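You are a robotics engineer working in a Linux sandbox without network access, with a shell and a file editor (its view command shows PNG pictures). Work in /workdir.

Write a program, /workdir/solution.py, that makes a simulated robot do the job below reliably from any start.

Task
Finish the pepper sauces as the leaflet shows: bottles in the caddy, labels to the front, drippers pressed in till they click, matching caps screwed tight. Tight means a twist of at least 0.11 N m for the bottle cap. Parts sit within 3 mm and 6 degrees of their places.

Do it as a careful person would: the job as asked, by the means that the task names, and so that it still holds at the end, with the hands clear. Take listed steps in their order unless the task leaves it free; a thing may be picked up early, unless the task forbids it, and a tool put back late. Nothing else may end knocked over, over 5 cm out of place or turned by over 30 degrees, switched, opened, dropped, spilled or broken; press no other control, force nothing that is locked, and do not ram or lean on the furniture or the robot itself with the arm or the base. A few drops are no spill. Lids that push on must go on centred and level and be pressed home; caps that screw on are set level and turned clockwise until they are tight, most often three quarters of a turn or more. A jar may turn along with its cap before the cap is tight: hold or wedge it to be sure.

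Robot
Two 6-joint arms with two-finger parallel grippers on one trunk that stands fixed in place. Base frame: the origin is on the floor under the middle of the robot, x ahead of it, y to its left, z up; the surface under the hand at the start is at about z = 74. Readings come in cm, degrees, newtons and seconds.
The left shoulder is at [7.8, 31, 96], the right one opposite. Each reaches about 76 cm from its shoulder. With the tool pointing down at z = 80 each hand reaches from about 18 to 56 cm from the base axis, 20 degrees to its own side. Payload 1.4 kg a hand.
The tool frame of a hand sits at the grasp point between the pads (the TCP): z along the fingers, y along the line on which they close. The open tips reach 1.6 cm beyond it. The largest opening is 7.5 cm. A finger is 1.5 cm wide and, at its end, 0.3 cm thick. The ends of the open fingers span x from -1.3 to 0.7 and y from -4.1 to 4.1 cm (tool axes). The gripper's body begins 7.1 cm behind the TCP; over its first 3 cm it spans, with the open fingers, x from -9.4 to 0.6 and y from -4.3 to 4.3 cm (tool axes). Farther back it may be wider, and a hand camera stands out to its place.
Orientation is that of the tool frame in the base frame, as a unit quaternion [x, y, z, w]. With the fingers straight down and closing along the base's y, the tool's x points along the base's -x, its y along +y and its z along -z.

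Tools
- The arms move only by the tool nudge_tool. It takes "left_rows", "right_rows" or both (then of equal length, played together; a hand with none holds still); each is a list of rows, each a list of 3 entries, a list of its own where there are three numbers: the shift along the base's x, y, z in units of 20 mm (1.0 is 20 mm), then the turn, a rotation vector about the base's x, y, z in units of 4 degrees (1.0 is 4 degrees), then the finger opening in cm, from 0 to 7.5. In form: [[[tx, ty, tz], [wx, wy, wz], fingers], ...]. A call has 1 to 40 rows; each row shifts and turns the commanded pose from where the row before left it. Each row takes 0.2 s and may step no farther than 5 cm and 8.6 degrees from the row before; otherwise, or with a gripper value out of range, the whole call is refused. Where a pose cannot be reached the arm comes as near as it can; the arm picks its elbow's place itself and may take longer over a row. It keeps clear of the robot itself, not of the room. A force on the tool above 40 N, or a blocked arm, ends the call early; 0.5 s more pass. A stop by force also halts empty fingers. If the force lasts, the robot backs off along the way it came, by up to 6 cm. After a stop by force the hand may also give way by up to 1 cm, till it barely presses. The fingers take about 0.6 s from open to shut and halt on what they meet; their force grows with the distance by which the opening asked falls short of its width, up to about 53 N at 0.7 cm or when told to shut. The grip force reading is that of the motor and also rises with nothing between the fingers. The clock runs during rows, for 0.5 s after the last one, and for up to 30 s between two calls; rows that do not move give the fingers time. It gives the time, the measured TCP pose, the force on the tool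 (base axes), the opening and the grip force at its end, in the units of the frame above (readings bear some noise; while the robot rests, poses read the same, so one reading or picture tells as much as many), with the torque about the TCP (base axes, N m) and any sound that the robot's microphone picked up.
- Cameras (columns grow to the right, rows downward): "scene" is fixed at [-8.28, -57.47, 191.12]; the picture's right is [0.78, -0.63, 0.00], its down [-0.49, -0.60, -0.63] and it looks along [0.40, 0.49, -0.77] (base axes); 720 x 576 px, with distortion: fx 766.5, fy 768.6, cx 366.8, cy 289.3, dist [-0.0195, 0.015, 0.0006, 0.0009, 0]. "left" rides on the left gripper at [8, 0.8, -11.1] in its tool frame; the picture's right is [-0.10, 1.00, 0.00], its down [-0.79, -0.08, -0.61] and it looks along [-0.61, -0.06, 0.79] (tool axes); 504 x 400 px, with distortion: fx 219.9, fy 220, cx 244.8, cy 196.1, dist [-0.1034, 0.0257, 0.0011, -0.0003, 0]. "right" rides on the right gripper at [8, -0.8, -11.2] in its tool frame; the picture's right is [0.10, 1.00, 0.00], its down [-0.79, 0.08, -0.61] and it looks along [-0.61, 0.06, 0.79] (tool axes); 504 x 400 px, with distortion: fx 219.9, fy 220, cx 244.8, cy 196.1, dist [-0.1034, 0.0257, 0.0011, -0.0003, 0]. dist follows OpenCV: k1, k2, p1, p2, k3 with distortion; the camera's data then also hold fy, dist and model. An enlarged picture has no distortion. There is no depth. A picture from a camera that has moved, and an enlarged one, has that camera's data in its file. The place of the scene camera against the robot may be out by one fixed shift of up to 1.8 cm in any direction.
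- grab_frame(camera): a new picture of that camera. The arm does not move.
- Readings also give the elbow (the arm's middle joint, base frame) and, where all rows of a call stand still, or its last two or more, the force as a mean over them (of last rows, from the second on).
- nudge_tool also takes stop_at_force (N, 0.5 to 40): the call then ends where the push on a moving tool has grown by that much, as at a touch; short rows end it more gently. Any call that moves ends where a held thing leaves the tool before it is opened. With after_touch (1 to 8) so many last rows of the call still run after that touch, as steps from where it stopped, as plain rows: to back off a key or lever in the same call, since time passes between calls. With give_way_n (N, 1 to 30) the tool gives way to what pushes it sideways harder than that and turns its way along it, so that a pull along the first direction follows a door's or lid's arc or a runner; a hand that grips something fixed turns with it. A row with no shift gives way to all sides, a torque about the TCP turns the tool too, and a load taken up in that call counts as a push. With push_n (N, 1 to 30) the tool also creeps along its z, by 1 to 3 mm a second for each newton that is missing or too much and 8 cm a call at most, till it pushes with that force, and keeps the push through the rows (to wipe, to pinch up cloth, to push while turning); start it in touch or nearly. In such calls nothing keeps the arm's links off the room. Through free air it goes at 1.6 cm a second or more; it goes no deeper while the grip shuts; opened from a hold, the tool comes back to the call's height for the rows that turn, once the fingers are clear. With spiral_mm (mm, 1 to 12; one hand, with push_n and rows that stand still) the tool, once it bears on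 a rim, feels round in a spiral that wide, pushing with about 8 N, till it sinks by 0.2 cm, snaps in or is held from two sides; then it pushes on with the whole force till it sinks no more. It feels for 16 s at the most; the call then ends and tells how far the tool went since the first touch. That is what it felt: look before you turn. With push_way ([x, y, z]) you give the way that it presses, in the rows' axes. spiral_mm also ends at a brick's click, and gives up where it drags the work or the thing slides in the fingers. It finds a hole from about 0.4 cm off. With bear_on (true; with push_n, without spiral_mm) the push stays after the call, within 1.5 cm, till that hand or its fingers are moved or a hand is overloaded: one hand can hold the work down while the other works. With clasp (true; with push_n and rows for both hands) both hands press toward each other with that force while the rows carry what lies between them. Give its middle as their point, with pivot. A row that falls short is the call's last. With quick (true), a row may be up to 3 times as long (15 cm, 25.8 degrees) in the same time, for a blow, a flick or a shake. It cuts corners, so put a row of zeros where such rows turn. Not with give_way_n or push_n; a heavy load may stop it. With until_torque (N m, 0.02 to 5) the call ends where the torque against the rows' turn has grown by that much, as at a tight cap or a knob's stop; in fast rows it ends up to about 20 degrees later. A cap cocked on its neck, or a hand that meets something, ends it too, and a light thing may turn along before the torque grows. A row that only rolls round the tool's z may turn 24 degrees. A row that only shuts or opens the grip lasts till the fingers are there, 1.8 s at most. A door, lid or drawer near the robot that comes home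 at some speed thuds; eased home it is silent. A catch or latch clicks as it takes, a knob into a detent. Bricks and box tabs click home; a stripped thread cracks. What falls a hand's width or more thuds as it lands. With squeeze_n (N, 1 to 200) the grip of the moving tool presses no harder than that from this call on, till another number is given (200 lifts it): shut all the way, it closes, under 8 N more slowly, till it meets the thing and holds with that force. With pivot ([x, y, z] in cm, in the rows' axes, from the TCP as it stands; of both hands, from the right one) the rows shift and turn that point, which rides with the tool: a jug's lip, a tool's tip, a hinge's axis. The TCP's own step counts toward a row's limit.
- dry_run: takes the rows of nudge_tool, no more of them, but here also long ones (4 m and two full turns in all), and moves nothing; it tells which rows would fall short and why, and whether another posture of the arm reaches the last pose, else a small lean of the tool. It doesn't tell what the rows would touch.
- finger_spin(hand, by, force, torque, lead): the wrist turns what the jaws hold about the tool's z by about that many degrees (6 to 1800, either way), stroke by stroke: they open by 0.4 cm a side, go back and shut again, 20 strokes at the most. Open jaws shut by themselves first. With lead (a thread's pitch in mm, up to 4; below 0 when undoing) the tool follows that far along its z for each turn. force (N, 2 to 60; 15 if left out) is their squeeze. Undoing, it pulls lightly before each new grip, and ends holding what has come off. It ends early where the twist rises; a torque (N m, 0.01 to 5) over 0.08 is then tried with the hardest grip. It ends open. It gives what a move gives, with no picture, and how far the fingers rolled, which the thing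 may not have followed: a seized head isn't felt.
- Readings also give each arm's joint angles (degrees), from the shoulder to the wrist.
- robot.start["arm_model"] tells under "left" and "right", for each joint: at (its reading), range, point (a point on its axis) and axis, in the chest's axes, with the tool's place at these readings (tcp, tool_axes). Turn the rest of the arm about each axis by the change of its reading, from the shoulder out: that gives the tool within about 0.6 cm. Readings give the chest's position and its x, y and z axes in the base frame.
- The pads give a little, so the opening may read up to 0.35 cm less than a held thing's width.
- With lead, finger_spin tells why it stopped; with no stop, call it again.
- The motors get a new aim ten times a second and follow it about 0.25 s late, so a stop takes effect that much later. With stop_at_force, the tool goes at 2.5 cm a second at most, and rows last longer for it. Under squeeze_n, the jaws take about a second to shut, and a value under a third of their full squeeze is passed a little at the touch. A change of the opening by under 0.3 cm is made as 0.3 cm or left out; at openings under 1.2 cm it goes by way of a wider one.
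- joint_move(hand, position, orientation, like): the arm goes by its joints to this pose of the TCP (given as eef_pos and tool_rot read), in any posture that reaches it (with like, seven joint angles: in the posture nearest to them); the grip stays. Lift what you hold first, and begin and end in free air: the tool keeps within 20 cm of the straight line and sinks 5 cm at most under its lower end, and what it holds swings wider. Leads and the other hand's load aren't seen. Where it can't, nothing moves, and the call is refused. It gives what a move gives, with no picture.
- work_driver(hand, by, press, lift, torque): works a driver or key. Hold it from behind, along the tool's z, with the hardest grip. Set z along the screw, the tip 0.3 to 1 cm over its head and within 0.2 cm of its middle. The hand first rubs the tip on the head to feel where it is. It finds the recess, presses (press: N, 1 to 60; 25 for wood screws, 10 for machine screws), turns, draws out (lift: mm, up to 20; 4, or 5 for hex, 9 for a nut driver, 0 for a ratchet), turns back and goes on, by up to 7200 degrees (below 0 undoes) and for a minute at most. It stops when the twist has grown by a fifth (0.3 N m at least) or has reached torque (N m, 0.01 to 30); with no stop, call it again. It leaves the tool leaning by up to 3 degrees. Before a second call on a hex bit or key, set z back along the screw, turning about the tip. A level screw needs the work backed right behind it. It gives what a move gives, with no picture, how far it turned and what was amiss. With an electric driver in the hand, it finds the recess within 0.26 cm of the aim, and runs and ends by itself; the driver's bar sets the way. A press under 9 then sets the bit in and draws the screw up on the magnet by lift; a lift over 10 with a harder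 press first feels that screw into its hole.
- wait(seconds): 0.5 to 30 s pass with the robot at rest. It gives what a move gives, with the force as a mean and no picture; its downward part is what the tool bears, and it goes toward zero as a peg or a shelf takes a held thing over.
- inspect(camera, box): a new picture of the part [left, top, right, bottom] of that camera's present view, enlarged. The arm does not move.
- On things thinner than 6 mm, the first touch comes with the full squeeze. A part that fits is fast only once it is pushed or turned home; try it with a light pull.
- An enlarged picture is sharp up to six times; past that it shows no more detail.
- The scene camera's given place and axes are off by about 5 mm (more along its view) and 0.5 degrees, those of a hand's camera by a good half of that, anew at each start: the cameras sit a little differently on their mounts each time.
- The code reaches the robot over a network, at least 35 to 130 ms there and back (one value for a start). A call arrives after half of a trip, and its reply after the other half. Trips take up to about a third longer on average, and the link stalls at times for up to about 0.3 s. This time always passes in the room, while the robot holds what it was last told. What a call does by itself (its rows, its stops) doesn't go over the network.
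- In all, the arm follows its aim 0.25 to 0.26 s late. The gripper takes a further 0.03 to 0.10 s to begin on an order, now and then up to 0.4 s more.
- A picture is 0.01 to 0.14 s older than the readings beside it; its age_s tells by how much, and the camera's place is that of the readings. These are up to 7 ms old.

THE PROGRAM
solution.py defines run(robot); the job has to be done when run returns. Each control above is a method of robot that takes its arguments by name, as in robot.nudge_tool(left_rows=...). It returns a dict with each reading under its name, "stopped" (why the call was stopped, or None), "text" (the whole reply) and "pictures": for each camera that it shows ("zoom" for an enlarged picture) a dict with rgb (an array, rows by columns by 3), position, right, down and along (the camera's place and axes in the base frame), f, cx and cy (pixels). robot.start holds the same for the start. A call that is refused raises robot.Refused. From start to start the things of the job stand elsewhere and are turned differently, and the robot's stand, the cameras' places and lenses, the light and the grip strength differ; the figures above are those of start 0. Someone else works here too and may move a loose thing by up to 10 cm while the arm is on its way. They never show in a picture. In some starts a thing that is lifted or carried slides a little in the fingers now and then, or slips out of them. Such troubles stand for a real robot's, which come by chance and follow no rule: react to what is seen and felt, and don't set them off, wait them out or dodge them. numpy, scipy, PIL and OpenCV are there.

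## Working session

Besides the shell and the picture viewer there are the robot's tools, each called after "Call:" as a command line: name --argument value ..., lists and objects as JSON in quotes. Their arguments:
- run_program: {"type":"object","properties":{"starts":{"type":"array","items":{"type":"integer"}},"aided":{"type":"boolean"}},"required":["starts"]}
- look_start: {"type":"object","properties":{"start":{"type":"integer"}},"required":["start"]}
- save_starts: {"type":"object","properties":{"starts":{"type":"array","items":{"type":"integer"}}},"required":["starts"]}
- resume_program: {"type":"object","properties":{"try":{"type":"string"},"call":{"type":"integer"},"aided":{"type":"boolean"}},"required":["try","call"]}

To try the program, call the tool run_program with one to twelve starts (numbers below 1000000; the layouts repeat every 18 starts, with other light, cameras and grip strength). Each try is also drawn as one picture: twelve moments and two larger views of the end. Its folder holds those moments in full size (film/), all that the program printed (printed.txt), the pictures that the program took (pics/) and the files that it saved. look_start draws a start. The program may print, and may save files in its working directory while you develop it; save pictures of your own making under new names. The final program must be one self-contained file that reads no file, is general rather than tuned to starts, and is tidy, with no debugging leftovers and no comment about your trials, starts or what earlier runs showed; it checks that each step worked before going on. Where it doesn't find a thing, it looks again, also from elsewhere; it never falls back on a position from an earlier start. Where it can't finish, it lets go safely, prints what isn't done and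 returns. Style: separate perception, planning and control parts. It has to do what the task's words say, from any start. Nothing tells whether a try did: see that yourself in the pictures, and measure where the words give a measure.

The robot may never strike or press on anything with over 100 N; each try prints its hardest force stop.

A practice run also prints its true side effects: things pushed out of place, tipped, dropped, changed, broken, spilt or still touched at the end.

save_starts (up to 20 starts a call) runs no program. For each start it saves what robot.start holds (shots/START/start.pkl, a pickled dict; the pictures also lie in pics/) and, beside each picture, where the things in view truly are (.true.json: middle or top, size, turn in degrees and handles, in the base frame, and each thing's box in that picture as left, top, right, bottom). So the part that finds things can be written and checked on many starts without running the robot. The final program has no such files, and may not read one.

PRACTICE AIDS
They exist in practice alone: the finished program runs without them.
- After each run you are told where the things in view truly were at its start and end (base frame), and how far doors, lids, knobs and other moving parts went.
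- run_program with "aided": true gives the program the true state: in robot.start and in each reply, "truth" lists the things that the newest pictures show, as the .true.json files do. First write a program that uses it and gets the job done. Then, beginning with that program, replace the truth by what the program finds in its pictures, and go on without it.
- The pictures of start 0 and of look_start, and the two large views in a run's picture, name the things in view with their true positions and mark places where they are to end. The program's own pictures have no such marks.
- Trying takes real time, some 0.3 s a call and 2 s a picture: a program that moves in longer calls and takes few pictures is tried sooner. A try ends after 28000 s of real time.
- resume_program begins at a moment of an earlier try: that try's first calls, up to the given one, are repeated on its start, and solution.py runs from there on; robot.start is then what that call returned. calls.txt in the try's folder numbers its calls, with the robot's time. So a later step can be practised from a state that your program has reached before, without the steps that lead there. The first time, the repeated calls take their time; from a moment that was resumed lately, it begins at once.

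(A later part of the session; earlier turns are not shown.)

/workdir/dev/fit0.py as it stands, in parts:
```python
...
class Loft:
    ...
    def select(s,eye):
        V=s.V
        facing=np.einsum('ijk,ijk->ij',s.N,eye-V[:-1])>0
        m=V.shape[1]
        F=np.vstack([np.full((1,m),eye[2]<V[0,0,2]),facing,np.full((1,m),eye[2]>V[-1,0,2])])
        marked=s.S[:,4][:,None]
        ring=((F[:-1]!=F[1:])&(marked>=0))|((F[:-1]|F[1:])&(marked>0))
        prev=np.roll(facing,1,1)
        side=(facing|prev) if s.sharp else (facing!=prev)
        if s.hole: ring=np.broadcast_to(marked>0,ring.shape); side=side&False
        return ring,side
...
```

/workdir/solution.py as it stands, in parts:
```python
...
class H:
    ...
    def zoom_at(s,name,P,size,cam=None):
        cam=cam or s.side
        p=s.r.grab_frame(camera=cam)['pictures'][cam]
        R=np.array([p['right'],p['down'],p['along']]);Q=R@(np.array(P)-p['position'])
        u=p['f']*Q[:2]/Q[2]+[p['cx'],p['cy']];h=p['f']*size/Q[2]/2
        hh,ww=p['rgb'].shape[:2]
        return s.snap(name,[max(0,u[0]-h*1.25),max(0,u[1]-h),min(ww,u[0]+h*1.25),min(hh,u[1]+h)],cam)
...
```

```bash
mkdir -p /workdir/dev/src; cd /workdir/dev/src; cat > a_geometry.py <<'EOF'
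"""Finish the pepper sauce set: bottles into the caddy, drippers pressed in, caps screwed tight.

Lengths are in cm and angles in degrees. A pose is a 4 x 4 matrix in the base frame.
The file has five parts: geometry, perception, planning, control and the job itself.
"""
import itertools

import cv2
import numpy as np
from numpy.linalg import inv, norm
from scipy.ndimage import gaussian_filter1d
from scipy.spatial.transform import Rotation

# ======================================================================================
# Geometry: poses and the shapes of the parts and of the hand
# ======================================================================================

TABLE = 74.0
UP = np.array([0.0, 0.0, 1.0])
COLOURS = ("green", "yellow", "red")    # left to right, as on the leaflet and the caddy's strip
POCKET_PITCH, POCKET_FLOOR, CADDY_TOP = 7.5, 1.0, 4.0
BOTTLE_TOP, CAP_TOP, REST_TOP, REST_PITCH = 11.8, 3.5, 1.6, 5.0
PLUG, FLANGE, SPOUT = 0.8, 0.92, 1.71   # a dripper's frame lies on the underside of its flange
FINGERTIP = 1.6


def turn(vector):
    return Rotation.from_rotvec(np.array(vector, float), degrees=True).as_matrix()


def turn_of(matrix):
    return Rotation.from_matrix(matrix[:3, :3]).as_rotvec(degrees=True)


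def pose(position=(0, 0, 0), rotation=None):
    result = np.eye(4)
    result[:3, 3] = position
    if rotation is not None:
        result[:3, :3] = rotation
    return result


def upright(x, y, yaw=0.0, z=TABLE):
    return pose((x, y, z), turn([0, 0, yaw]))


def apply(frame, points):
    return np.asarray(points, float) @ frame[:3, :3].T + frame[:3, 3]


def shifted(frame, shift):
    return pose(shift) @ frame


def wrap(angle, period=360.0):
    return (angle + period / 2) % period - period / 2


def bearing(vector):
    return np.degrees(np.arctan2(vector[1], vector[0]))


def yaw_of(frame):
    return bearing(frame[:3, 0])


def tilt_of(frame):
    return np.degrees(np.arccos(np.clip(frame[2, 2], -1, 1)))


def apart(a, b):
    return norm(a[:2, 3] - b[:2, 3])


def hand_pose(position, heading, tilt=0.0):
    """The fingers point down, then swing forward by `tilt`; the camera trails the heading."""
    return pose(position, turn([0, 0, heading]) @ turn([0, -tilt, 0]) @ np.diag([-1.0, 1.0, -1.0]))


def heading_of(hand):
    return bearing(hand[:3, 1]) - 90.0


class Loft:
    """A solid through level sections, each a rounded rectangle.

    A section is (z, half length, half width, corner radius, mark[, x, y]). Its mark tells how its
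    rim shows in a picture: 1 as a crease, 0 only in silhouette, -1 not dependably.
    """

    def __init__(self, sections, at=(0, 0), hole=False):
        table = np.array([(*row, 0, 0)[:7] for row in sections], float)
        table[:, 5:] += at
        self.table, self.hole, self.sharp = table, hole, table[:, 3].max() == 0
        count = 1 if self.sharp else 9
        angles = np.concatenate([np.linspace(0, np.pi / 2, count) + k * np.pi / 2 for k in range(4)])
        signs = np.repeat([[1, 1], [-1, 1], [-1, -1], [1, -1]], count, 0)
        outward = np.c_[np.cos(angles), np.sin(angles)]
        self.rings = np.array([np.c_[signs * [a - r + 1e-4, b - r + 1e-4] + r * outward + [x, y],
                                     np.full(len(angles), z)] for z, a, b, r, _, x, y in table])
        self.next = np.roll(self.rings, -1, 1)
        self.normals = np.cross(self.next[1:] - self.rings[:-1], self.rings[1:] - self.next[:-1])

    def depth(self, points):
        """How far points lie inside the solid; negative outside."""
        z, table = points[..., 2], self.table
        a, b, r, x, y = (np.interp(z, table[:, 0], table[:, k]) for k in (1, 2, 3, 5, 6))
        dx, dy = np.abs(points[..., 0] - x) - a + r, np.abs(points[..., 1] - y) - b + r
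        side = r - np.hypot(np.maximum(dx, 0), np.maximum(dy, 0)) - np.minimum(np.maximum(dx, dy), 0)
        return np.minimum(side, np.minimum(z - table[0, 0], table[-1, 0] - z + self.hole))

    def edges(self, eye):
        """Starts and ends of the silhouette and crease segments, seen from `eye`."""
        facing = np.einsum("ijk,ijk->ij", self.normals, eye - self.rings[:-1]) > 0
        row = np.ones((1, facing.shape[1]), bool)
        faces = np.vstack([row & (eye[2] < self.table[0, 0]), facing, row & (eye[2] > self.table[-1, 0])])
        mark = self.table[:, 4:5]
        rim = ((faces[:-1] != faces[1:]) & (mark >= 0)) | ((faces[:-1] | faces[1:]) & (mark > 0))
        before = np.roll(facing, 1, 1)
        side = (facing | before) if self.sharp else (facing != before)
        if self.hole:
            rim, side = row & (mark > 0), side & False
        return (np.vstack([self.rings[rim], self.rings[:-1][side]]),
                np.vstack([self.next[rim], self.rings[1:][side]]))


class Shape:
    """A union of lofts, less the lofts that are holes."""

    def __init__(self, *lofts):
        self.lofts = lofts
        self.solids = [loft for loft in lofts if not loft.hole]
        self.corners = np.vstack([loft.rings.reshape(-1, 3) for loft in self.solids])
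        self.middle = (self.corners.min(0) + self.corners.max(0)) / 2
        self.radius = norm(self.corners - self.middle, axis=1).max()

    def depth(self, points):
        depth = np.max([loft.depth(points) for loft in self.solids], 0)
        for loft in self.lofts:
            if loft.hole:
                depth = np.minimum(depth, -loft.depth(points))
        return depth

    def edges(self, eye):
        starts, ends = zip(*(loft.edges(eye) for loft in self.lofts))
        return np.vstack(starts), np.vstack(ends)


def circle(z, radius, mark=0):
    return z, radius, radius, radius, mark


def dripper_head(at=(0, 0), z=0.0):
    return (Loft([circle(z, 1.0), circle(z + FLANGE, 1.0, 1)], at),
            Loft([circle(z + FLANGE, 0.47, -1), circle(z + SPOUT, 0.31, 1)], at),
            Loft([circle(z + SPOUT - 0.2, 0.11), circle(z + SPOUT, 0.11, 1)], at, hole=True))


def hand_shape(opening):
    """The two fingers and the gripper's body, in the tool frame."""
    profile = ((-7.5, -9.4, 2.2), (-5.2, -6.0, 2.2), (-3.0, -3.5, 1.3), (-1.3, -2.2, 0.6), (1.6, -0.35, 0.25))
    fingers = [Loft([(z, (0.58 - back) / 2, thick / 2, 0, 0, (0.58 + back) / 2, sign * (opening + thick) / 2)
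                     for z, back, thick in profile]) for sign in (-1, 1)]
    return Shape(*fingers, Loft([(-11.0, 3.6, 5.6, 0, 0, -5.2, 0), (-5.8, 3.0, 5.6, 0, 0, -4.6, 0)]))


CADDY = Shape(Loft([(0, 11.8, 4.0, 0, -1), (CADDY_TOP, 11.8, 4.0, 0, 1)]),
              *(Loft([(POCKET_FLOOR, 2.07, 2.07, 0, 0), (3.77, 2.07, 2.07, 0, 1), (CADDY_TOP, 2.25, 2.25, 0, 1)],
                     (k * POCKET_PITCH, 0), hole=True) for k in (-1, 0, 1)))
NECK = Shape(Loft([circle(9.0, 1.13, -1), circle(10.44, 1.13, 1), circle(BOTTLE_TOP, 1.13, 1)]),
             Loft([circle(11.0, 0.65), circle(BOTTLE_TOP, 0.65, 1)], hole=True))
BOTTLE = Shape(Loft([(0, 2.0, 2.0, 0.45, 0), (7.8, 2.0, 2.0, 0.45, 0), (9.48, 0.79, 0.79, 0.17, -1)]), *NECK.lofts)
CAP = Shape(Loft([circle(0, 1.495), circle(3.33, 1.495, 1), circle(CAP_TOP, 1.35, 1)]))
DRIPPER = Shape(*dripper_head())
REST = Shape(Loft([(0, 7.5, 2.0, 0, -1), (REST_TOP, 7.5, 2.0, 0, 1)]))
EOF
cat > b_perception.py <<'EOF'


# ======================================================================================
# Perception: colour masks, coarse matching and edge fitting of the known shapes
# ======================================================================================

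USUAL_WOOD = np.array([0.15, 0.26, 5.12])


def chroma(rgb):
    """Log red over green, log green over blue, and log brightness."""
    log = np.log(cv2.GaussianBlur(rgb, (0, 0), 0.8).astype(np.float32) + 8)
    return np.dstack([log[..., 0] - log[..., 1], log[..., 1] - log[..., 2], log.mean(2)])


def camera_pose(picture):
    axes = np.array([picture["right"], picture["down"], picture["along"]]).T
    return pose(picture["position"], Rotation.from_matrix(axes).as_matrix())


class View:
    """A picture without distortion and the pose of its camera. Colours count from the table's wood."""

    def __init__(self, picture, frame, wood=USUAL_WOOD):
        self.rgb, self.frame = np.ascontiguousarray(picture["rgb"]), frame
        self.f, self.centre = float(picture["f"]), np.array([picture["cx"], picture["cy"]], float)
        self.size = np.array(self.rgb.shape[1::-1])
        self.blind = np.zeros(self.rgb.shape[:2], np.uint8)
        if "dist" in picture:
            lens = np.array([[self.f, 0, self.centre[0]], [0, self.f, self.centre[1]], [0, 0, 1]])
            raw = lens.copy()
            raw[1, 1] = picture.get("fy", self.f)
            self.rgb = cv2.undistort(self.rgb, raw, np.asarray(picture["dist"], float), None, lens)
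        self.log = np.log(self.rgb.astype(np.float32) + 20)
        self.tint = chroma(self.rgb) - np.asarray(wood, np.float32)

    @property
    def eye(self):
        return self.frame[:3, 3]

    def project(self, points):
        local = (np.asarray(points) - self.eye) @ self.frame[:3, :3]
        return self.f * local[..., :2] / np.maximum(local[..., 2:], 0.5) + self.centre

    def ray(self, pixels):
        flat = (np.asarray(pixels, float) - self.centre) / self.f
        return np.concatenate([flat, np.ones(flat.shape[:-1] + (1,))], -1) @ self.frame[:3, :3].T

    def on_level(self, pixels, z):
        ray = self.ray(pixels)
        return self.eye + ray * (z - self.eye[2]) / np.minimum(ray[..., 2:], -1e-3)

    def lookup(self, image, points):
        """The image's values at points in space, and which of the points are in open view."""
        pixels = np.rint(self.project(points)).astype(int)
        inside = ((pixels >= 3) & (pixels < self.size - 3)).all(-1)
        x, y = np.moveaxis(np.clip(pixels, 0, self.size - 1), -1, 0)
        return image[y, x], inside & (self.blind[y, x] == 0)

    def silhouette(self, shape, frame):
        image = np.zeros(self.blind.shape, np.uint8)
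        for loft in shape.solids:
            rings = np.clip(self.project(apply(frame, loft.rings)), -5000, 5000)
            for band in zip(rings[:-1], rings[1:]):
                cv2.fillConvexPoly(image, cv2.convexHull(np.rint(np.vstack(band)).astype(np.int32)), 1)
        return image

    def mask(self, colour):
        a, b, light = np.moveaxis(self.tint, 2, 0)
        if colour == "green":
            return (a < -0.19) & (b > -0.08) & (a < b - 0.3)
        if colour == "yellow":
            return (a > -0.15) & (a < 0.36) & (b > 0.28) & (b > 1.8 * a + 0.12)
        if colour == "red":
            return (a > 0.33) & (b < 0.9 * a - 0.27)
        if colour == "brown":
            return (a > 0.09) & (a < 0.55) & (b > 0.9 * a - 0.27) & (b < 1.2 * a + 0.07)
        if colour == "white":
            return (a < -0.03) & (a > -0.25) & (b < -0.07) & (light > -0.75)
        if colour == "wood":
            return (np.abs(a - 0.01) < 0.08) & (b > -0.1) & (b < 0.2) & (light > -0.9)
        return (light < -0.7) & (a < 0.1) & (b < 0.1)       # the robot's black


def wood_colour(view):
    """The table's colour for this camera, from the stretch of it in front of the robot."""
    grid = np.stack(np.meshgrid(np.arange(30, 60.0), np.arange(-40, 40.0), [TABLE]), -1).reshape(-1, 3)
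    tint, seen = view.lookup(view.tint, grid)
    wood = tint[seen & (np.abs(tint[:, 0]) < 0.15) & (np.abs(tint[:, 1] - 0.03) < 0.16) & (tint[:, 2] > -0.8)]
    return USUAL_WOOD + (np.median(wood, 0) if len(wood) > 40 else 0)


def visible_edges(view, shape, frame, others, spacing=4.0):
    """Points along the shape's edges that nothing hides, with the edges' directions."""
    eye = apply(inv(frame), view.eye)
    starts, ends = shape.edges(eye)
    lengths = norm(view.project(apply(frame, ends)) - view.project(apply(frame, starts)), axis=1).clip(1e-6, 2000)
    run = np.r_[0, np.cumsum(lengths)]
    at = np.arange(spacing / 2, run[-1], spacing)
    index = np.searchsorted(run, at) - 1
    along = (ends - starts)[index]
    points = starts[index] + along * ((at - run[index]) / lengths[index])[:, None]
    shown = view.lookup(view.blind, apply(frame, points))[1]
    points, along = points[shown], along[shown]
    toward = (eye - points) / norm(eye - points, axis=1, keepdims=True)
    sight = points[:, None] + toward[:, None] * np.r_[0, np.geomspace(0.1, 14, 30)][:, None]
    hidden = (shape.depth(sight) > 0.03).any(1)
    for other, other_frame in others:
        hidden |= (other.depth(apply(inv(other_frame) @ frame, sight)) > 0.03).any(1)
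    return points[~hidden], along[~hidden] / norm(along[~hidden], axis=1, keepdims=True)


def edge_peaks(view, pixels, normals, reach):
    """Offsets and strengths of the picture's edges across each of the given points."""
    steps = np.arange(-reach - 3, reach + 4.0)
    tangents = normals[:, ::-1] * [1, -1]
    grid = (pixels[:, None, None] + normals[:, None, None] * steps[:, None, None]
            + tangents[:, None, None] * np.arange(-2.0, 3.0)[:, None]).astype(np.float32).reshape(len(pixels), -1, 2)
    profile = cv2.remap(view.log, grid[..., 0], grid[..., 1], cv2.INTER_LINEAR, borderMode=cv2.BORDER_REPLICATE)
    slope = gaussian_filter1d(profile.reshape(len(pixels), -1, 5, 3).mean(2), 1.0, 1, order=1, mode="nearest")
    grey = slope.mean(2, keepdims=True)
    strength = np.sqrt(grey[..., 0] ** 2 + 3 * ((slope - grey) ** 2).sum(2))
    before, here, after = strength[:, 2:-4], strength[:, 3:-3], strength[:, 4:-2]
    offsets = steps[3:-3] + 0.5 * (before - after) / np.minimum(before - 2 * here + after, -1e-6)
    return offsets, np.where((here > before) & (here >= after) & (here > 0.012), here, 0)


class Fit:
    """A fitted pose, with the share and the number of the edge points that the picture bears out."""

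    def __init__(self, frame, share=0.0, count=0, spread=None):
        self.frame, self.share, self.count = frame, share, count
        self.spread = np.full(6, 9.0) if spread is None else spread


def fit_edges(view, shape, guess, slack, reaches=(8, 5, 3, 3), others=()):
    """Move the shape till its edges lie on the picture's. `slack` is the doubt in the guess:
    three shifts and three turns, in the shape's own axes."""
    axes = np.kron(np.eye(2), guess[:3, :3])
    prior = axes @ np.diag(np.r_[slack[:3], np.radians(slack[3:])] ** -2.0) @ axes.T
    frame = guess
    for reach in reaches:
        points, along = visible_edges(view, shape, frame, others)
        if len(points) < 10:
            return Fit(frame)
        pixels = view.project(apply(frame, points))
        tangents = view.project(apply(frame, points + 0.01 * along)) - pixels
        normals = tangents[:, ::-1] * [1, -1] / (norm(tangents, axis=1, keepdims=True) + 1e-12)
        offsets, strengths = edge_peaks(view, pixels, normals, reach)
        for width in np.geomspace(0.6 * reach, max(0.25 * reach, 0.7), 4):
            world, middle = apply(frame, points), apply(frame, shape.middle)
            gaps = offsets - ((view.project(world) - pixels) * normals).sum(1, keepdims=True)
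            votes = np.sqrt(np.minimum(strengths / 0.08, 1)) * np.exp(-0.5 * (gaps / width) ** 2)
            best = np.arange(len(points)), votes.argmax(1)
            gap, vote = gaps[best], votes[best]
            local = (world - view.eye) @ view.frame[:3, :3]
            pull = np.c_[normals, -(normals * local[:, :2]).sum(1) / local[:, 2]] * view.f / local[:, 2:]
            pull = pull @ view.frame[:3, :3].T
            jacobian = np.c_[pull, np.cross(world - middle, pull)]
            weighted = jacobian.T * vote / (2 * width) ** 2
            back = np.r_[apply(guess, shape.middle) - middle, np.radians(turn_of(guess @ inv(frame)))]
            normal = weighted @ jacobian + prior
            step = np.linalg.solve(normal, weighted @ gap + prior @ back)
            rotation = turn(np.degrees(step[3:])) @ frame[:3, :3]
            frame = pose(middle + step[:3] - rotation @ shape.middle, rotation)
    good = (vote > 0.1) & (np.abs(gap) < 1.3)
    spread = np.sqrt(np.diag(inv(normal)))
    return Fit(frame, good.mean(), good.sum(), np.r_[spread[:3], np.degrees(spread[3:])])


def match_mask(view, shape, guess, mask, radius, others=()):
    """Slide the shape over its level, by up to `radius`, to where its silhouette best covers the
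    mask and its surroundings do not. Gives the pose and a score from -1 to 1."""
    middle = apply(guess, shape.middle)
    per_cm = view.f / max(norm(middle - view.eye), 1.0)
    evidence = np.where(view.blind > 0, 0, 2.0 * mask - 1).astype(np.float32)
    inside = view.silhouette(shape, guess)
    for other, other_frame in others:
        if norm(apply(other_frame, other.middle) - view.eye) < norm(middle - view.eye):
            evidence[view.silhouette(other, other_frame) > 0] = 0
    scale = min(1.0, 7.0 / per_cm * max(1.0, 3.0 / shape.radius))
    evidence, inside = (cv2.resize(image.astype(np.float32), None, fx=scale, fy=scale, interpolation=cv2.INTER_AREA)
                        for image in (evidence, inside))
    if inside.sum() < 6:
        return guess, -1.0
    band = 2 * max(2, int(0.25 * np.sqrt(inside.sum()) ** 0.85)) + 1
    around = cv2.dilate(inside, np.ones((band, band))) - inside
    kernel = 0.6 * inside / inside.sum() - 0.4 * around / max(around.sum(), 1)
    x, y, w, h = cv2.boundingRect((kernel != 0).astype(np.uint8))
    pad = int(radius * per_cm * scale) + 1
    window = cv2.copyMakeBorder(evidence, pad, pad, pad, pad, cv2.BORDER_CONSTANT)[y:y + h + 2 * pad, x:x + w + 2 * pad]
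    _, score, _, where = cv2.minMaxLoc(cv2.matchTemplate(window, kernel[y:y + h, x:x + w], cv2.TM_CCORR))
    moved = view.on_level(view.project(middle) + (np.array(where) - pad) / scale, middle[2])
    return shifted(guess, moved - middle), score


def fingertip_rays(view, tips):
    """The directions in which the two open fingertips are seen, or None against a dark background."""
    rays = []
    for tip in view.project(tips):
        half = int(view.f * 0.06)
        left, top = np.rint(tip - half).astype(int)
        light = view.tint[max(top, 0):top + 2 * half, max(left, 0):left + 2 * half, 2]
        if light.shape != (2 * half, 2 * half):
            return None
        dark, bright = np.percentile(light[-half // 2:], 8), np.median(light[:half])
        level = np.log((np.exp(dark) + np.exp(bright)) / 2)
        _, labels, stats, _ = cv2.connectedComponentsWithStats((light < min(level, dark + 0.6)).astype(np.uint8))
        finger = np.bincount(labels[-1], minlength=2)[1:].argmax() + 1
        if bright - dark < 0.7 or finger >= len(stats) or stats[finger, cv2.CC_STAT_TOP] < 3:
            return None
        rows, columns = np.nonzero(labels == finger)
        apex = rows <= rows.min() + view.f * 0.004
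        if np.ptp(columns[apex]) > view.f * 0.025:
            return None
        rays.append(view.ray([left + columns[apex].mean(), top + rows.min() - 0.5]))
    return rays
EOF
cat > c_planning.py <<'EOF'


# ======================================================================================
# Planning: what the arms can reach, and ways that keep clear of things
# ======================================================================================

JOINTS = [0, 1, 3, 4, 5, 6]     # the arm model lists a seventh joint, which is fixed


class Kinematics:
    """One arm's joints, built from the robot's own model."""

    def __init__(self, model, chest):
        self.rest = np.array(model["at"])[JOINTS]
        self.low, self.high = np.array(model["range"])[JOINTS].T
        self.points = apply(chest, np.array(model["point"])[JOINTS])
        axes = np.array(model["axis"])[JOINTS] @ chest[:3, :3].T
        self.axes = axes / norm(axes, axis=1, keepdims=True)
        self.tool = chest @ pose(model["tcp"], Rotation.from_matrix(np.array(model["tool_axes"]).T).as_matrix())
        self.shoulder = self.points[0]

    def forward(self, joints):
        """The tool's pose, and its shift and turn per degree of each joint."""
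        rotation, shift, points, axes = np.eye(3), np.zeros(3), [], []
        for point, axis, own in zip(self.points, self.axes, turn(self.axes * (joints - self.rest)[:, None])):
            points.append(rotation @ point + shift)
            axes.append(rotation @ axis)
            shift, rotation = shift + rotation @ (point - own @ point), rotation @ own
        tool = pose(shift, rotation) @ self.tool
        return tool, np.vstack([np.radians(np.cross(axes, tool[:3, 3] - points)).T, np.transpose(axes)])

    def inverse(self, target, seed=None):
        """Joints for a pose, or None where it is out of reach."""
        joints, scale = (self.rest if seed is None else seed), np.array([1, 1, 1, 0.35, 0.35, 0.35])
        for _ in range(30):
            tool, jacobian = self.forward(joints)
            error = scale * np.r_[target[:3, 3] - tool[:3, 3], turn_of(target @ inv(tool))]
            if norm(error) < 0.003:
                return joints
            jacobian = jacobian * scale[:, None]
            step = np.linalg.solve(jacobian.T @ jacobian + 1e-4 * np.eye(6), jacobian.T @ error)
            joints = np.clip(joints + step * min(1.0, 25 / np.abs(step).max()), self.low, self.high)
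        return None

    def margin(self, joints):
        """Degrees left to the nearest joint limit; a nearly straight elbow counts as one."""
        if joints is None:
            return -90.0
        return min((joints - self.low).min(), (self.high - joints).min(), joints[2] - self.low[2] - 12)

    def radial(self, point):
        return bearing(np.asarray(point)[:2] - self.shoulder[:2])
EOF
cat > d_control.py <<'EOF'


# ======================================================================================
# Control: moving the soft arms, and their cameras
# ======================================================================================

FRICTION = np.array([0.35, 1.3, 0.9, 0.7, 0.5, 0.7])    # degrees that an aim leads before a joint follows
SLIP = np.array([0.08, 0.3, 0.25, 0.1, 0.06, 0.1])      # how unevenly it follows then
OPEN = 7.5


class Arm:
    """One arm. Its readings are off by a lean and a height that it learns from what its camera sees."""

    def __init__(self, robot, side):
        start = robot.start
        self.robot, self.side = robot, side
        chest = pose(start["chest position"], np.array(start["chest axes"]).T)
        self.kinematics = Kinematics(start["arm_model"][side], chest)
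        self.joints, self.lead = self.kinematics.rest, np.zeros(6)
        self.error, self.doubt = np.zeros(4), np.diag([2.5, 2.5, 3.0, 0.8]) ** 2
        self.opening, self.sounds = OPEN, ""
        self.take(start)
        picture = start["pictures"][side]
        self.given_mount = self.mount = inv(self.kinematics.tool) @ camera_pose(picture)
        self.lens = picture["f"], np.array([picture["cx"], picture["cy"]]), np.array(picture["rgb"].shape[1::-1])
        self.wood = wood_colour(View(picture, camera_pose(picture)))
        self.calibrated = False

    # ---- readings ----

    def take(self, reply):
        side = self.side
        self.width, self.stopped = reply[side + "_grip_width"], reply["stopped"]
        self.force = np.array(reply.get(side + "_mean force", reply[side + "_force"]))
        self.torque = np.array(reply[side + "_torque"])
        self.text = reply["text"]
        self.note_pose(pose(reply[side + "_eef_pos"], Rotation.from_quat(reply[side + "_tool_rot"]).as_matrix()),
                       np.array(reply[side + "_joint angles"])[JOINTS])

    def note_pose(self, read, seed):
        joints = self.kinematics.inverse(read, seed)
        joints = seed if joints is None else joints
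        self.lead = self.lead - (joints - self.joints)
        self.read, self.joints = read, joints

    def lean_terms(self, tool):
        """The tool's turn for each of the errors: about the arm's radius, across it, and in roll."""
        return np.c_[turn([0, 0, self.kinematics.radial(apply(tool, [-4.5, 0, -16]))])[:, :2], tool[:3, 2]]

    def corrected(self, tool, sign=1):
        lean = turn(sign * self.lean_terms(tool) @ self.error[:3])
        return pose(tool[:3, 3] + sign * self.error[3] * UP, lean @ tool[:3, :3])

    @property
    def pose(self):
        return self.corrected(self.read)

    def solve(self, target, seed=None):
        return self.kinematics.inverse(self.corrected(target, -1), seed)

    def learn(self, fit, level):
        """Refine the errors from a thing that truly stands upright at `level`; gives its pose anew."""
        in_hand = inv(self.pose) @ fit.frame
        terms, lever = self.lean_terms(self.read), fit.frame[:3, 3] - self.pose[:3, 3]
        rows = np.zeros((3, 4))
        rows[:2, :3] = terms[:2]
        rows[2] = np.r_[np.radians(np.cross(terms.T, lever))[:, 2], 1]
        seen = np.r_[np.degrees(np.cross(fit.frame[:3, 2], UP))[:2], level - fit.frame[2, 3]]
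        noise = np.diag(np.r_[0.4 + 2 * fit.spread[3:5], 0.15 + 2 * fit.spread[2]] ** 2)
        self.doubt = self.doubt + np.diag([0.3, 0.3, 0.05, 0.12]) ** 2
        gain = self.doubt @ rows.T @ inv(rows @ self.doubt @ rows.T + noise)
        self.error, self.doubt = self.error + gain @ seen, self.doubt - gain @ rows @ self.doubt
        return self.pose @ in_hand

    # ---- pictures ----

    def view(self, points=None, border=1.0):
        """A picture enlarged round the points, with the hand's own parts marked as blind."""
        f, centre, size = self.lens
        low, high = np.zeros(2), size * [1.0, 0.8]
        if points is not None:
            local = apply(inv(self.pose @ self.mount), points)
            depth = np.maximum(local[:, 2:], 3.0)
            pixels, pad = f * local[:, :2] / depth + centre, f * border / depth
            half = np.maximum(((pixels + pad).max(0) - (pixels - pad).min(0)) / 2, 30)
            middle = ((pixels + pad).max(0) + (pixels - pad).min(0)) / 2
            half = np.minimum(half, size / 2)
            middle = np.clip(middle, half, size - half)
            low, high = middle - half, middle + half
        picture = self.robot.inspect(camera=self.side, box=np.r_[low, high].tolist())["pictures"]["zoom"]
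        self.note_pose(camera_pose(picture) @ inv(self.given_mount), self.joints)
        view = View(picture, self.pose @ self.mount, self.wood)
        grow = 2 * int(view.f * (0.004 if self.calibrated else 0.025) + 2) + 1
        view.blind = cv2.dilate(view.silhouette(hand_shape(self.width), self.pose), np.ones((grow, grow), np.uint8))
        return view

    def calibrate(self):
        """Find where the camera truly sits on the hand, from the tips of the open fingers."""
        tips = apply(self.pose, [[0.52, sign * (self.width / 2 + 0.11), FINGERTIP] for sign in (-1, 1)])
        rays = fingertip_rays(self.view(tips, 1.5), tips)
        if rays is not None:
            across = [np.eye(3) - np.outer(ray, ray) / (ray @ ray) for ray in rays]
            eye = np.linalg.solve(sum(across), sum(a @ tip for a, tip in zip(across, tips)))
            miss = norm(across[0] @ (eye - tips[0]))
            place = apply(inv(self.pose), eye)
            if miss < 0.08 and norm(place - self.given_mount[:3, 3]) < 1.2:
                self.mount, self.calibrated = pose(place, self.mount[:3, :3]), True
        return self.calibrated

    # ---- moves ----

    def send(self, aims, still=2, **options):
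        """Lead the joints through the aims, one row each."""
        self.lead = np.clip(self.lead, -1.3 * FRICTION, 1.3 * FRICTION)
        poses = [self.kinematics.forward(aim)[0] for aim in [self.joints + self.lead, *aims]]
        rows = []
        for a, b in zip(poses, poses[1:]):
            shift, spin = b[:3, 3] - a[:3, 3], turn_of(b @ inv(a))
            parts = int(max(norm(shift) / 4.9, norm(spin) / 8.5)) + 1
            rows += [[(shift / parts / 2).tolist(), (spin / parts / 4).tolist(), self.opening]] * parts
        rows += [[[0, 0, 0], [0, 0, 0], self.opening]] * still
        if aims:
            self.lead = aims[-1] - self.joints
        for first in range(0, len(rows), 40):
            self.take(self.robot.nudge_tool(**{self.side + "_rows": rows[first:first + 40]}, **options))
            if self.stopped:
                self.lead = np.zeros(6)
                break
        return not self.stopped

    def follow(self, path, **options):
        """Go through joint positions, each aim leading by the friction that its joint has to overcome."""
        aims, last, sense = [], self.joints, np.clip(self.lead / FRICTION, -1, 1)
        for joints in path:
            moving = np.abs(joints - last) > 0.6 * SLIP
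            sense, last = np.where(moving, np.sign(joints - last), sense), np.where(moving, joints, last)
            aims.append(joints + sense * FRICTION)
        return self.send(aims, **options)

    def line(self, target, step=2.5, **options):
        """Go straight to a pose, with gentle ends."""
        start = self.pose
        spin = turn_of(target @ inv(start))
        count = int(1.4 * max(norm(target[:3, 3] - start[:3, 3]) / step, norm(spin) / 7.0)) + 1
        path, joints = [], self.joints
        for share in np.arange(1, count + 1) / count:
            share -= 0.4 * np.sin(2 * np.pi * share) / (2 * np.pi)
            between = pose(start[:3, 3] * (1 - share) + target[:3, 3] * share, turn(spin * share) @ start[:3, :3])
            joints = self.solve(between, joints)
            if joints is None:
                return False
            path.append(joints)
        return self.follow(path, **options)

    def miss(self, target, point):
        """How far a point riding on the tool, and the tool's turn, are from their target."""
        return apply(target, point) - apply(self.pose, point), turn_of(target @ inv(self.pose))

    def trim(self, target, point=(0, 0, 0), height=0.25):
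        """One fine step. Shoulder and elbow stick and slip, so the wrist does what it can without them.
        `height` is how much an error in height counts beside one across."""
        shift, spin = self.miss(target, point)
        jacobian = self.kinematics.forward(self.joints)[1]
        jacobian[:3] += np.radians(np.cross(jacobian[3:].T, self.pose[:3, :3] @ point)).T
        weights = np.array([1, 1, height, 0.045, 0.045, 0.045])
        jacobian, wanted = jacobian * weights[:, None], np.r_[shift, spin] * weights
        choices = []
        for used in itertools.product((False, True), repeat=4):
            used = np.array([*used[:3], True, True, used[3]])
            step = np.zeros(6)
            step[used] = np.linalg.lstsq(jacobian[:, used], wanted, rcond=None)[0]
            cost = norm(jacobian @ step - wanted) ** 2 + norm(jacobian * SLIP * used) ** 2
            choices.append((cost, step))
        step = min(choices, key=lambda choice: choice[0])[1]
        step[np.abs(step) < 0.5 * SLIP] = 0
        idle = np.clip(self.lead, -0.6 * FRICTION, 0.6 * FRICTION)
        pressing = np.maximum(FRICTION, np.minimum(self.lead * np.sign(step), 1.3 * FRICTION))
        return self.send([self.joints + step + np.where(step == 0, idle, np.sign(step) * pressing)], still=1)

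    def settle(self, target, point=(0, 0, 0), across=0.08, height=0.25, tries=5):
        """Trim till the readings put the point within `across` sideways and `height` up or down."""
        for _ in range(tries):
            shift, spin = self.miss(target, point)
            if norm(shift[:2]) < across and abs(shift[2]) < height and norm(spin) < 2.0:
                return True
            if not self.trim(target, point, across / height):
                break
        return False

    def grip(self, opening, squeeze=None):
        self.opening = float(opening)
        self.send([], still=3, **({} if squeeze is None else {"squeeze_n": squeeze}))
        return self.width
EOF
cd ..; cat > dbg.py <<'EOF'


import pickle as _pk, time as _time
from PIL import Image as _Im
np.set_printoptions(precision=2,suppress=True,linewidth=200)
_n=[0]
def show(view,items,name):
    im=view.rgb.copy()
    edge=cv2.morphologyEx(view.blind,cv2.MORPH_GRADIENT,np.ones((2,2),np.uint8))>0
    im[edge]=(90,90,255)
    for it in items:
        sh,T=it[:2]
        P=visible_edges(view,sh,T,it[2] if len(it)>2 else ())[0]
        for p in view.project(apply(T,P)): cv2.circle(im,(int(round(p[0])),int(round(p[1]))),0,(0,255,255),-1)
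    _n[0]+=1
    cv2.putText(im,f'{_n[0]} {name}',(4,14),0,0.5,(255,255,255),1)
    _Im.fromarray(im).save(f'v{_n[0]:03d}_{name}.png')
def keep(view,name,**kw):
    _pk.dump(dict(rgb=view.rgb,f=view.f,centre=view.centre,frame=view.frame,blind=view.blind,**kw),open(f'k_{name}.pkl','wb'))
EOF
cat > e4.py <<'EOF'

def truth(robot,name,near,cam='scene'):
    T=robot.grab_frame(camera=cam)['truth']
    c=[t for t in T if t['name']==name]
    t=min(c,key=lambda t:norm(np.array(t['centre'][:2])-near[:2])) if c else None
    return t
def tp(t): return upright(t['centre'][0],t['centre'][1],t['yaw'],t['foot_top_z'][0])
def look(arm,shape,guess,colour,name,level=TABLE,radius=4,others=(),border=3):
    v=arm.view(apply(guess,shape.corners),border)
    g,sc=match_mask(v,shape,guess,v.mask(colour),radius,others)
    f=fit_edges(v,shape,g,np.array([1,1,1,3,3,6.]),(12,8,5,3,3),others)
    show(v,[(shape,f.frame,others)],name)
    T=arm.learn(f,level) if f.share>0.6 else f.frame
    print(name,'score %.2f share %.2f'%(sc,f.share),f.count,'at',T[:3,3],'yaw %.1f tilt %.1f'%(yaw_of(T),tilt_of(T)),'spread',f.spread,'err',arm.error)
    return T
def go(arm,T,point=(0,0,0),**kw):
    ok=arm.line(T,**kw); m0=arm.miss(T,point); s=arm.settle(T,point); m=arm.miss(T,point)
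    print('  go',ok,s,*m0,'->',*m,arm.stopped or '')
def run(robot):
    L=Arm(robot,'left');R=Arm(robot,'right')
    tr=robot.start['truth']
    cad=tp([t for t in tr if t['name']=='sauce caddy'][0])
    print(robot.dry_run(right_rows=[[[0,0,-3],[0,0,0],7.5],[[-10,0,0],[0,0,0],7.5],[[30,0,0],[0,0,0],7.5]])['text'])
    go(R,hand_pose([28,-30,96],0,0))
    for a in (L,R): print(a.calibrate(),a.mount[:3,3]-a.given_mount[:3,3])
    b=upright(43.4,32.8,-161)
    go(L,hand_pose([41,32,93],19,15))
    b=look(L,BOTTLE,b,'yellow','b')
    g=hand_pose([0,0,6.8],180,15)
    go(L,shifted(b@g,[0,0,7.5]))
    b=look(L,BOTTLE,b,'yellow','b')
    go(L,b@g)
    b=look(L,BOTTLE,b,'yellow','b',radius=1,border=1)
    print('in hand',(inv(L.pose)@b@g)[:3,3],turn_of(inv(L.pose)@b@g))
    print(L.grip(0,30)); print(L.text)
    go(L,shifted(b@g,[0,0,6]))
    held=inv(g)
    def inhand(held,name):
        v=L.view(apply(L.pose@held,BOTTLE.corners),1); f=fit_edges(v,BOTTLE,L.pose@held,np.array([.3,.3,.3,3,3,2.])); show(v,[(BOTTLE,f.frame)],name)
        h=inv(L.pose)@f.frame; print(name,f.share,f.count,(inv(held)@h)[:3,3],turn_of(inv(held)@h),f.spread,L.width); keep(v,name,T=f.frame); return h
    held=inhand(held,'held')
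    print(truth(robot,'pepper sauce bottle',b[:3,3],'left'))
    go(L,shifted(b@g,[0,0,14]))
    tgt=lambda up: cad@pose([0,0,CADDY_TOP+up])@inv(held)
    a=L.pose; e=tgt(10)
    go(L,hand_pose((a[:3,3]+e[:3,3])/2,55,15))
    print(L.kinematics.margin(L.solve(e)))
    go(L,hand_pose(e[:3,3],30,15))
    v=L.view(); show(v,[(CADDY,cad)],'wide')
EOF
cat src/[a-d]_*.py dbg.py e4.py > ../solution.py
```

```text
(no output)
```

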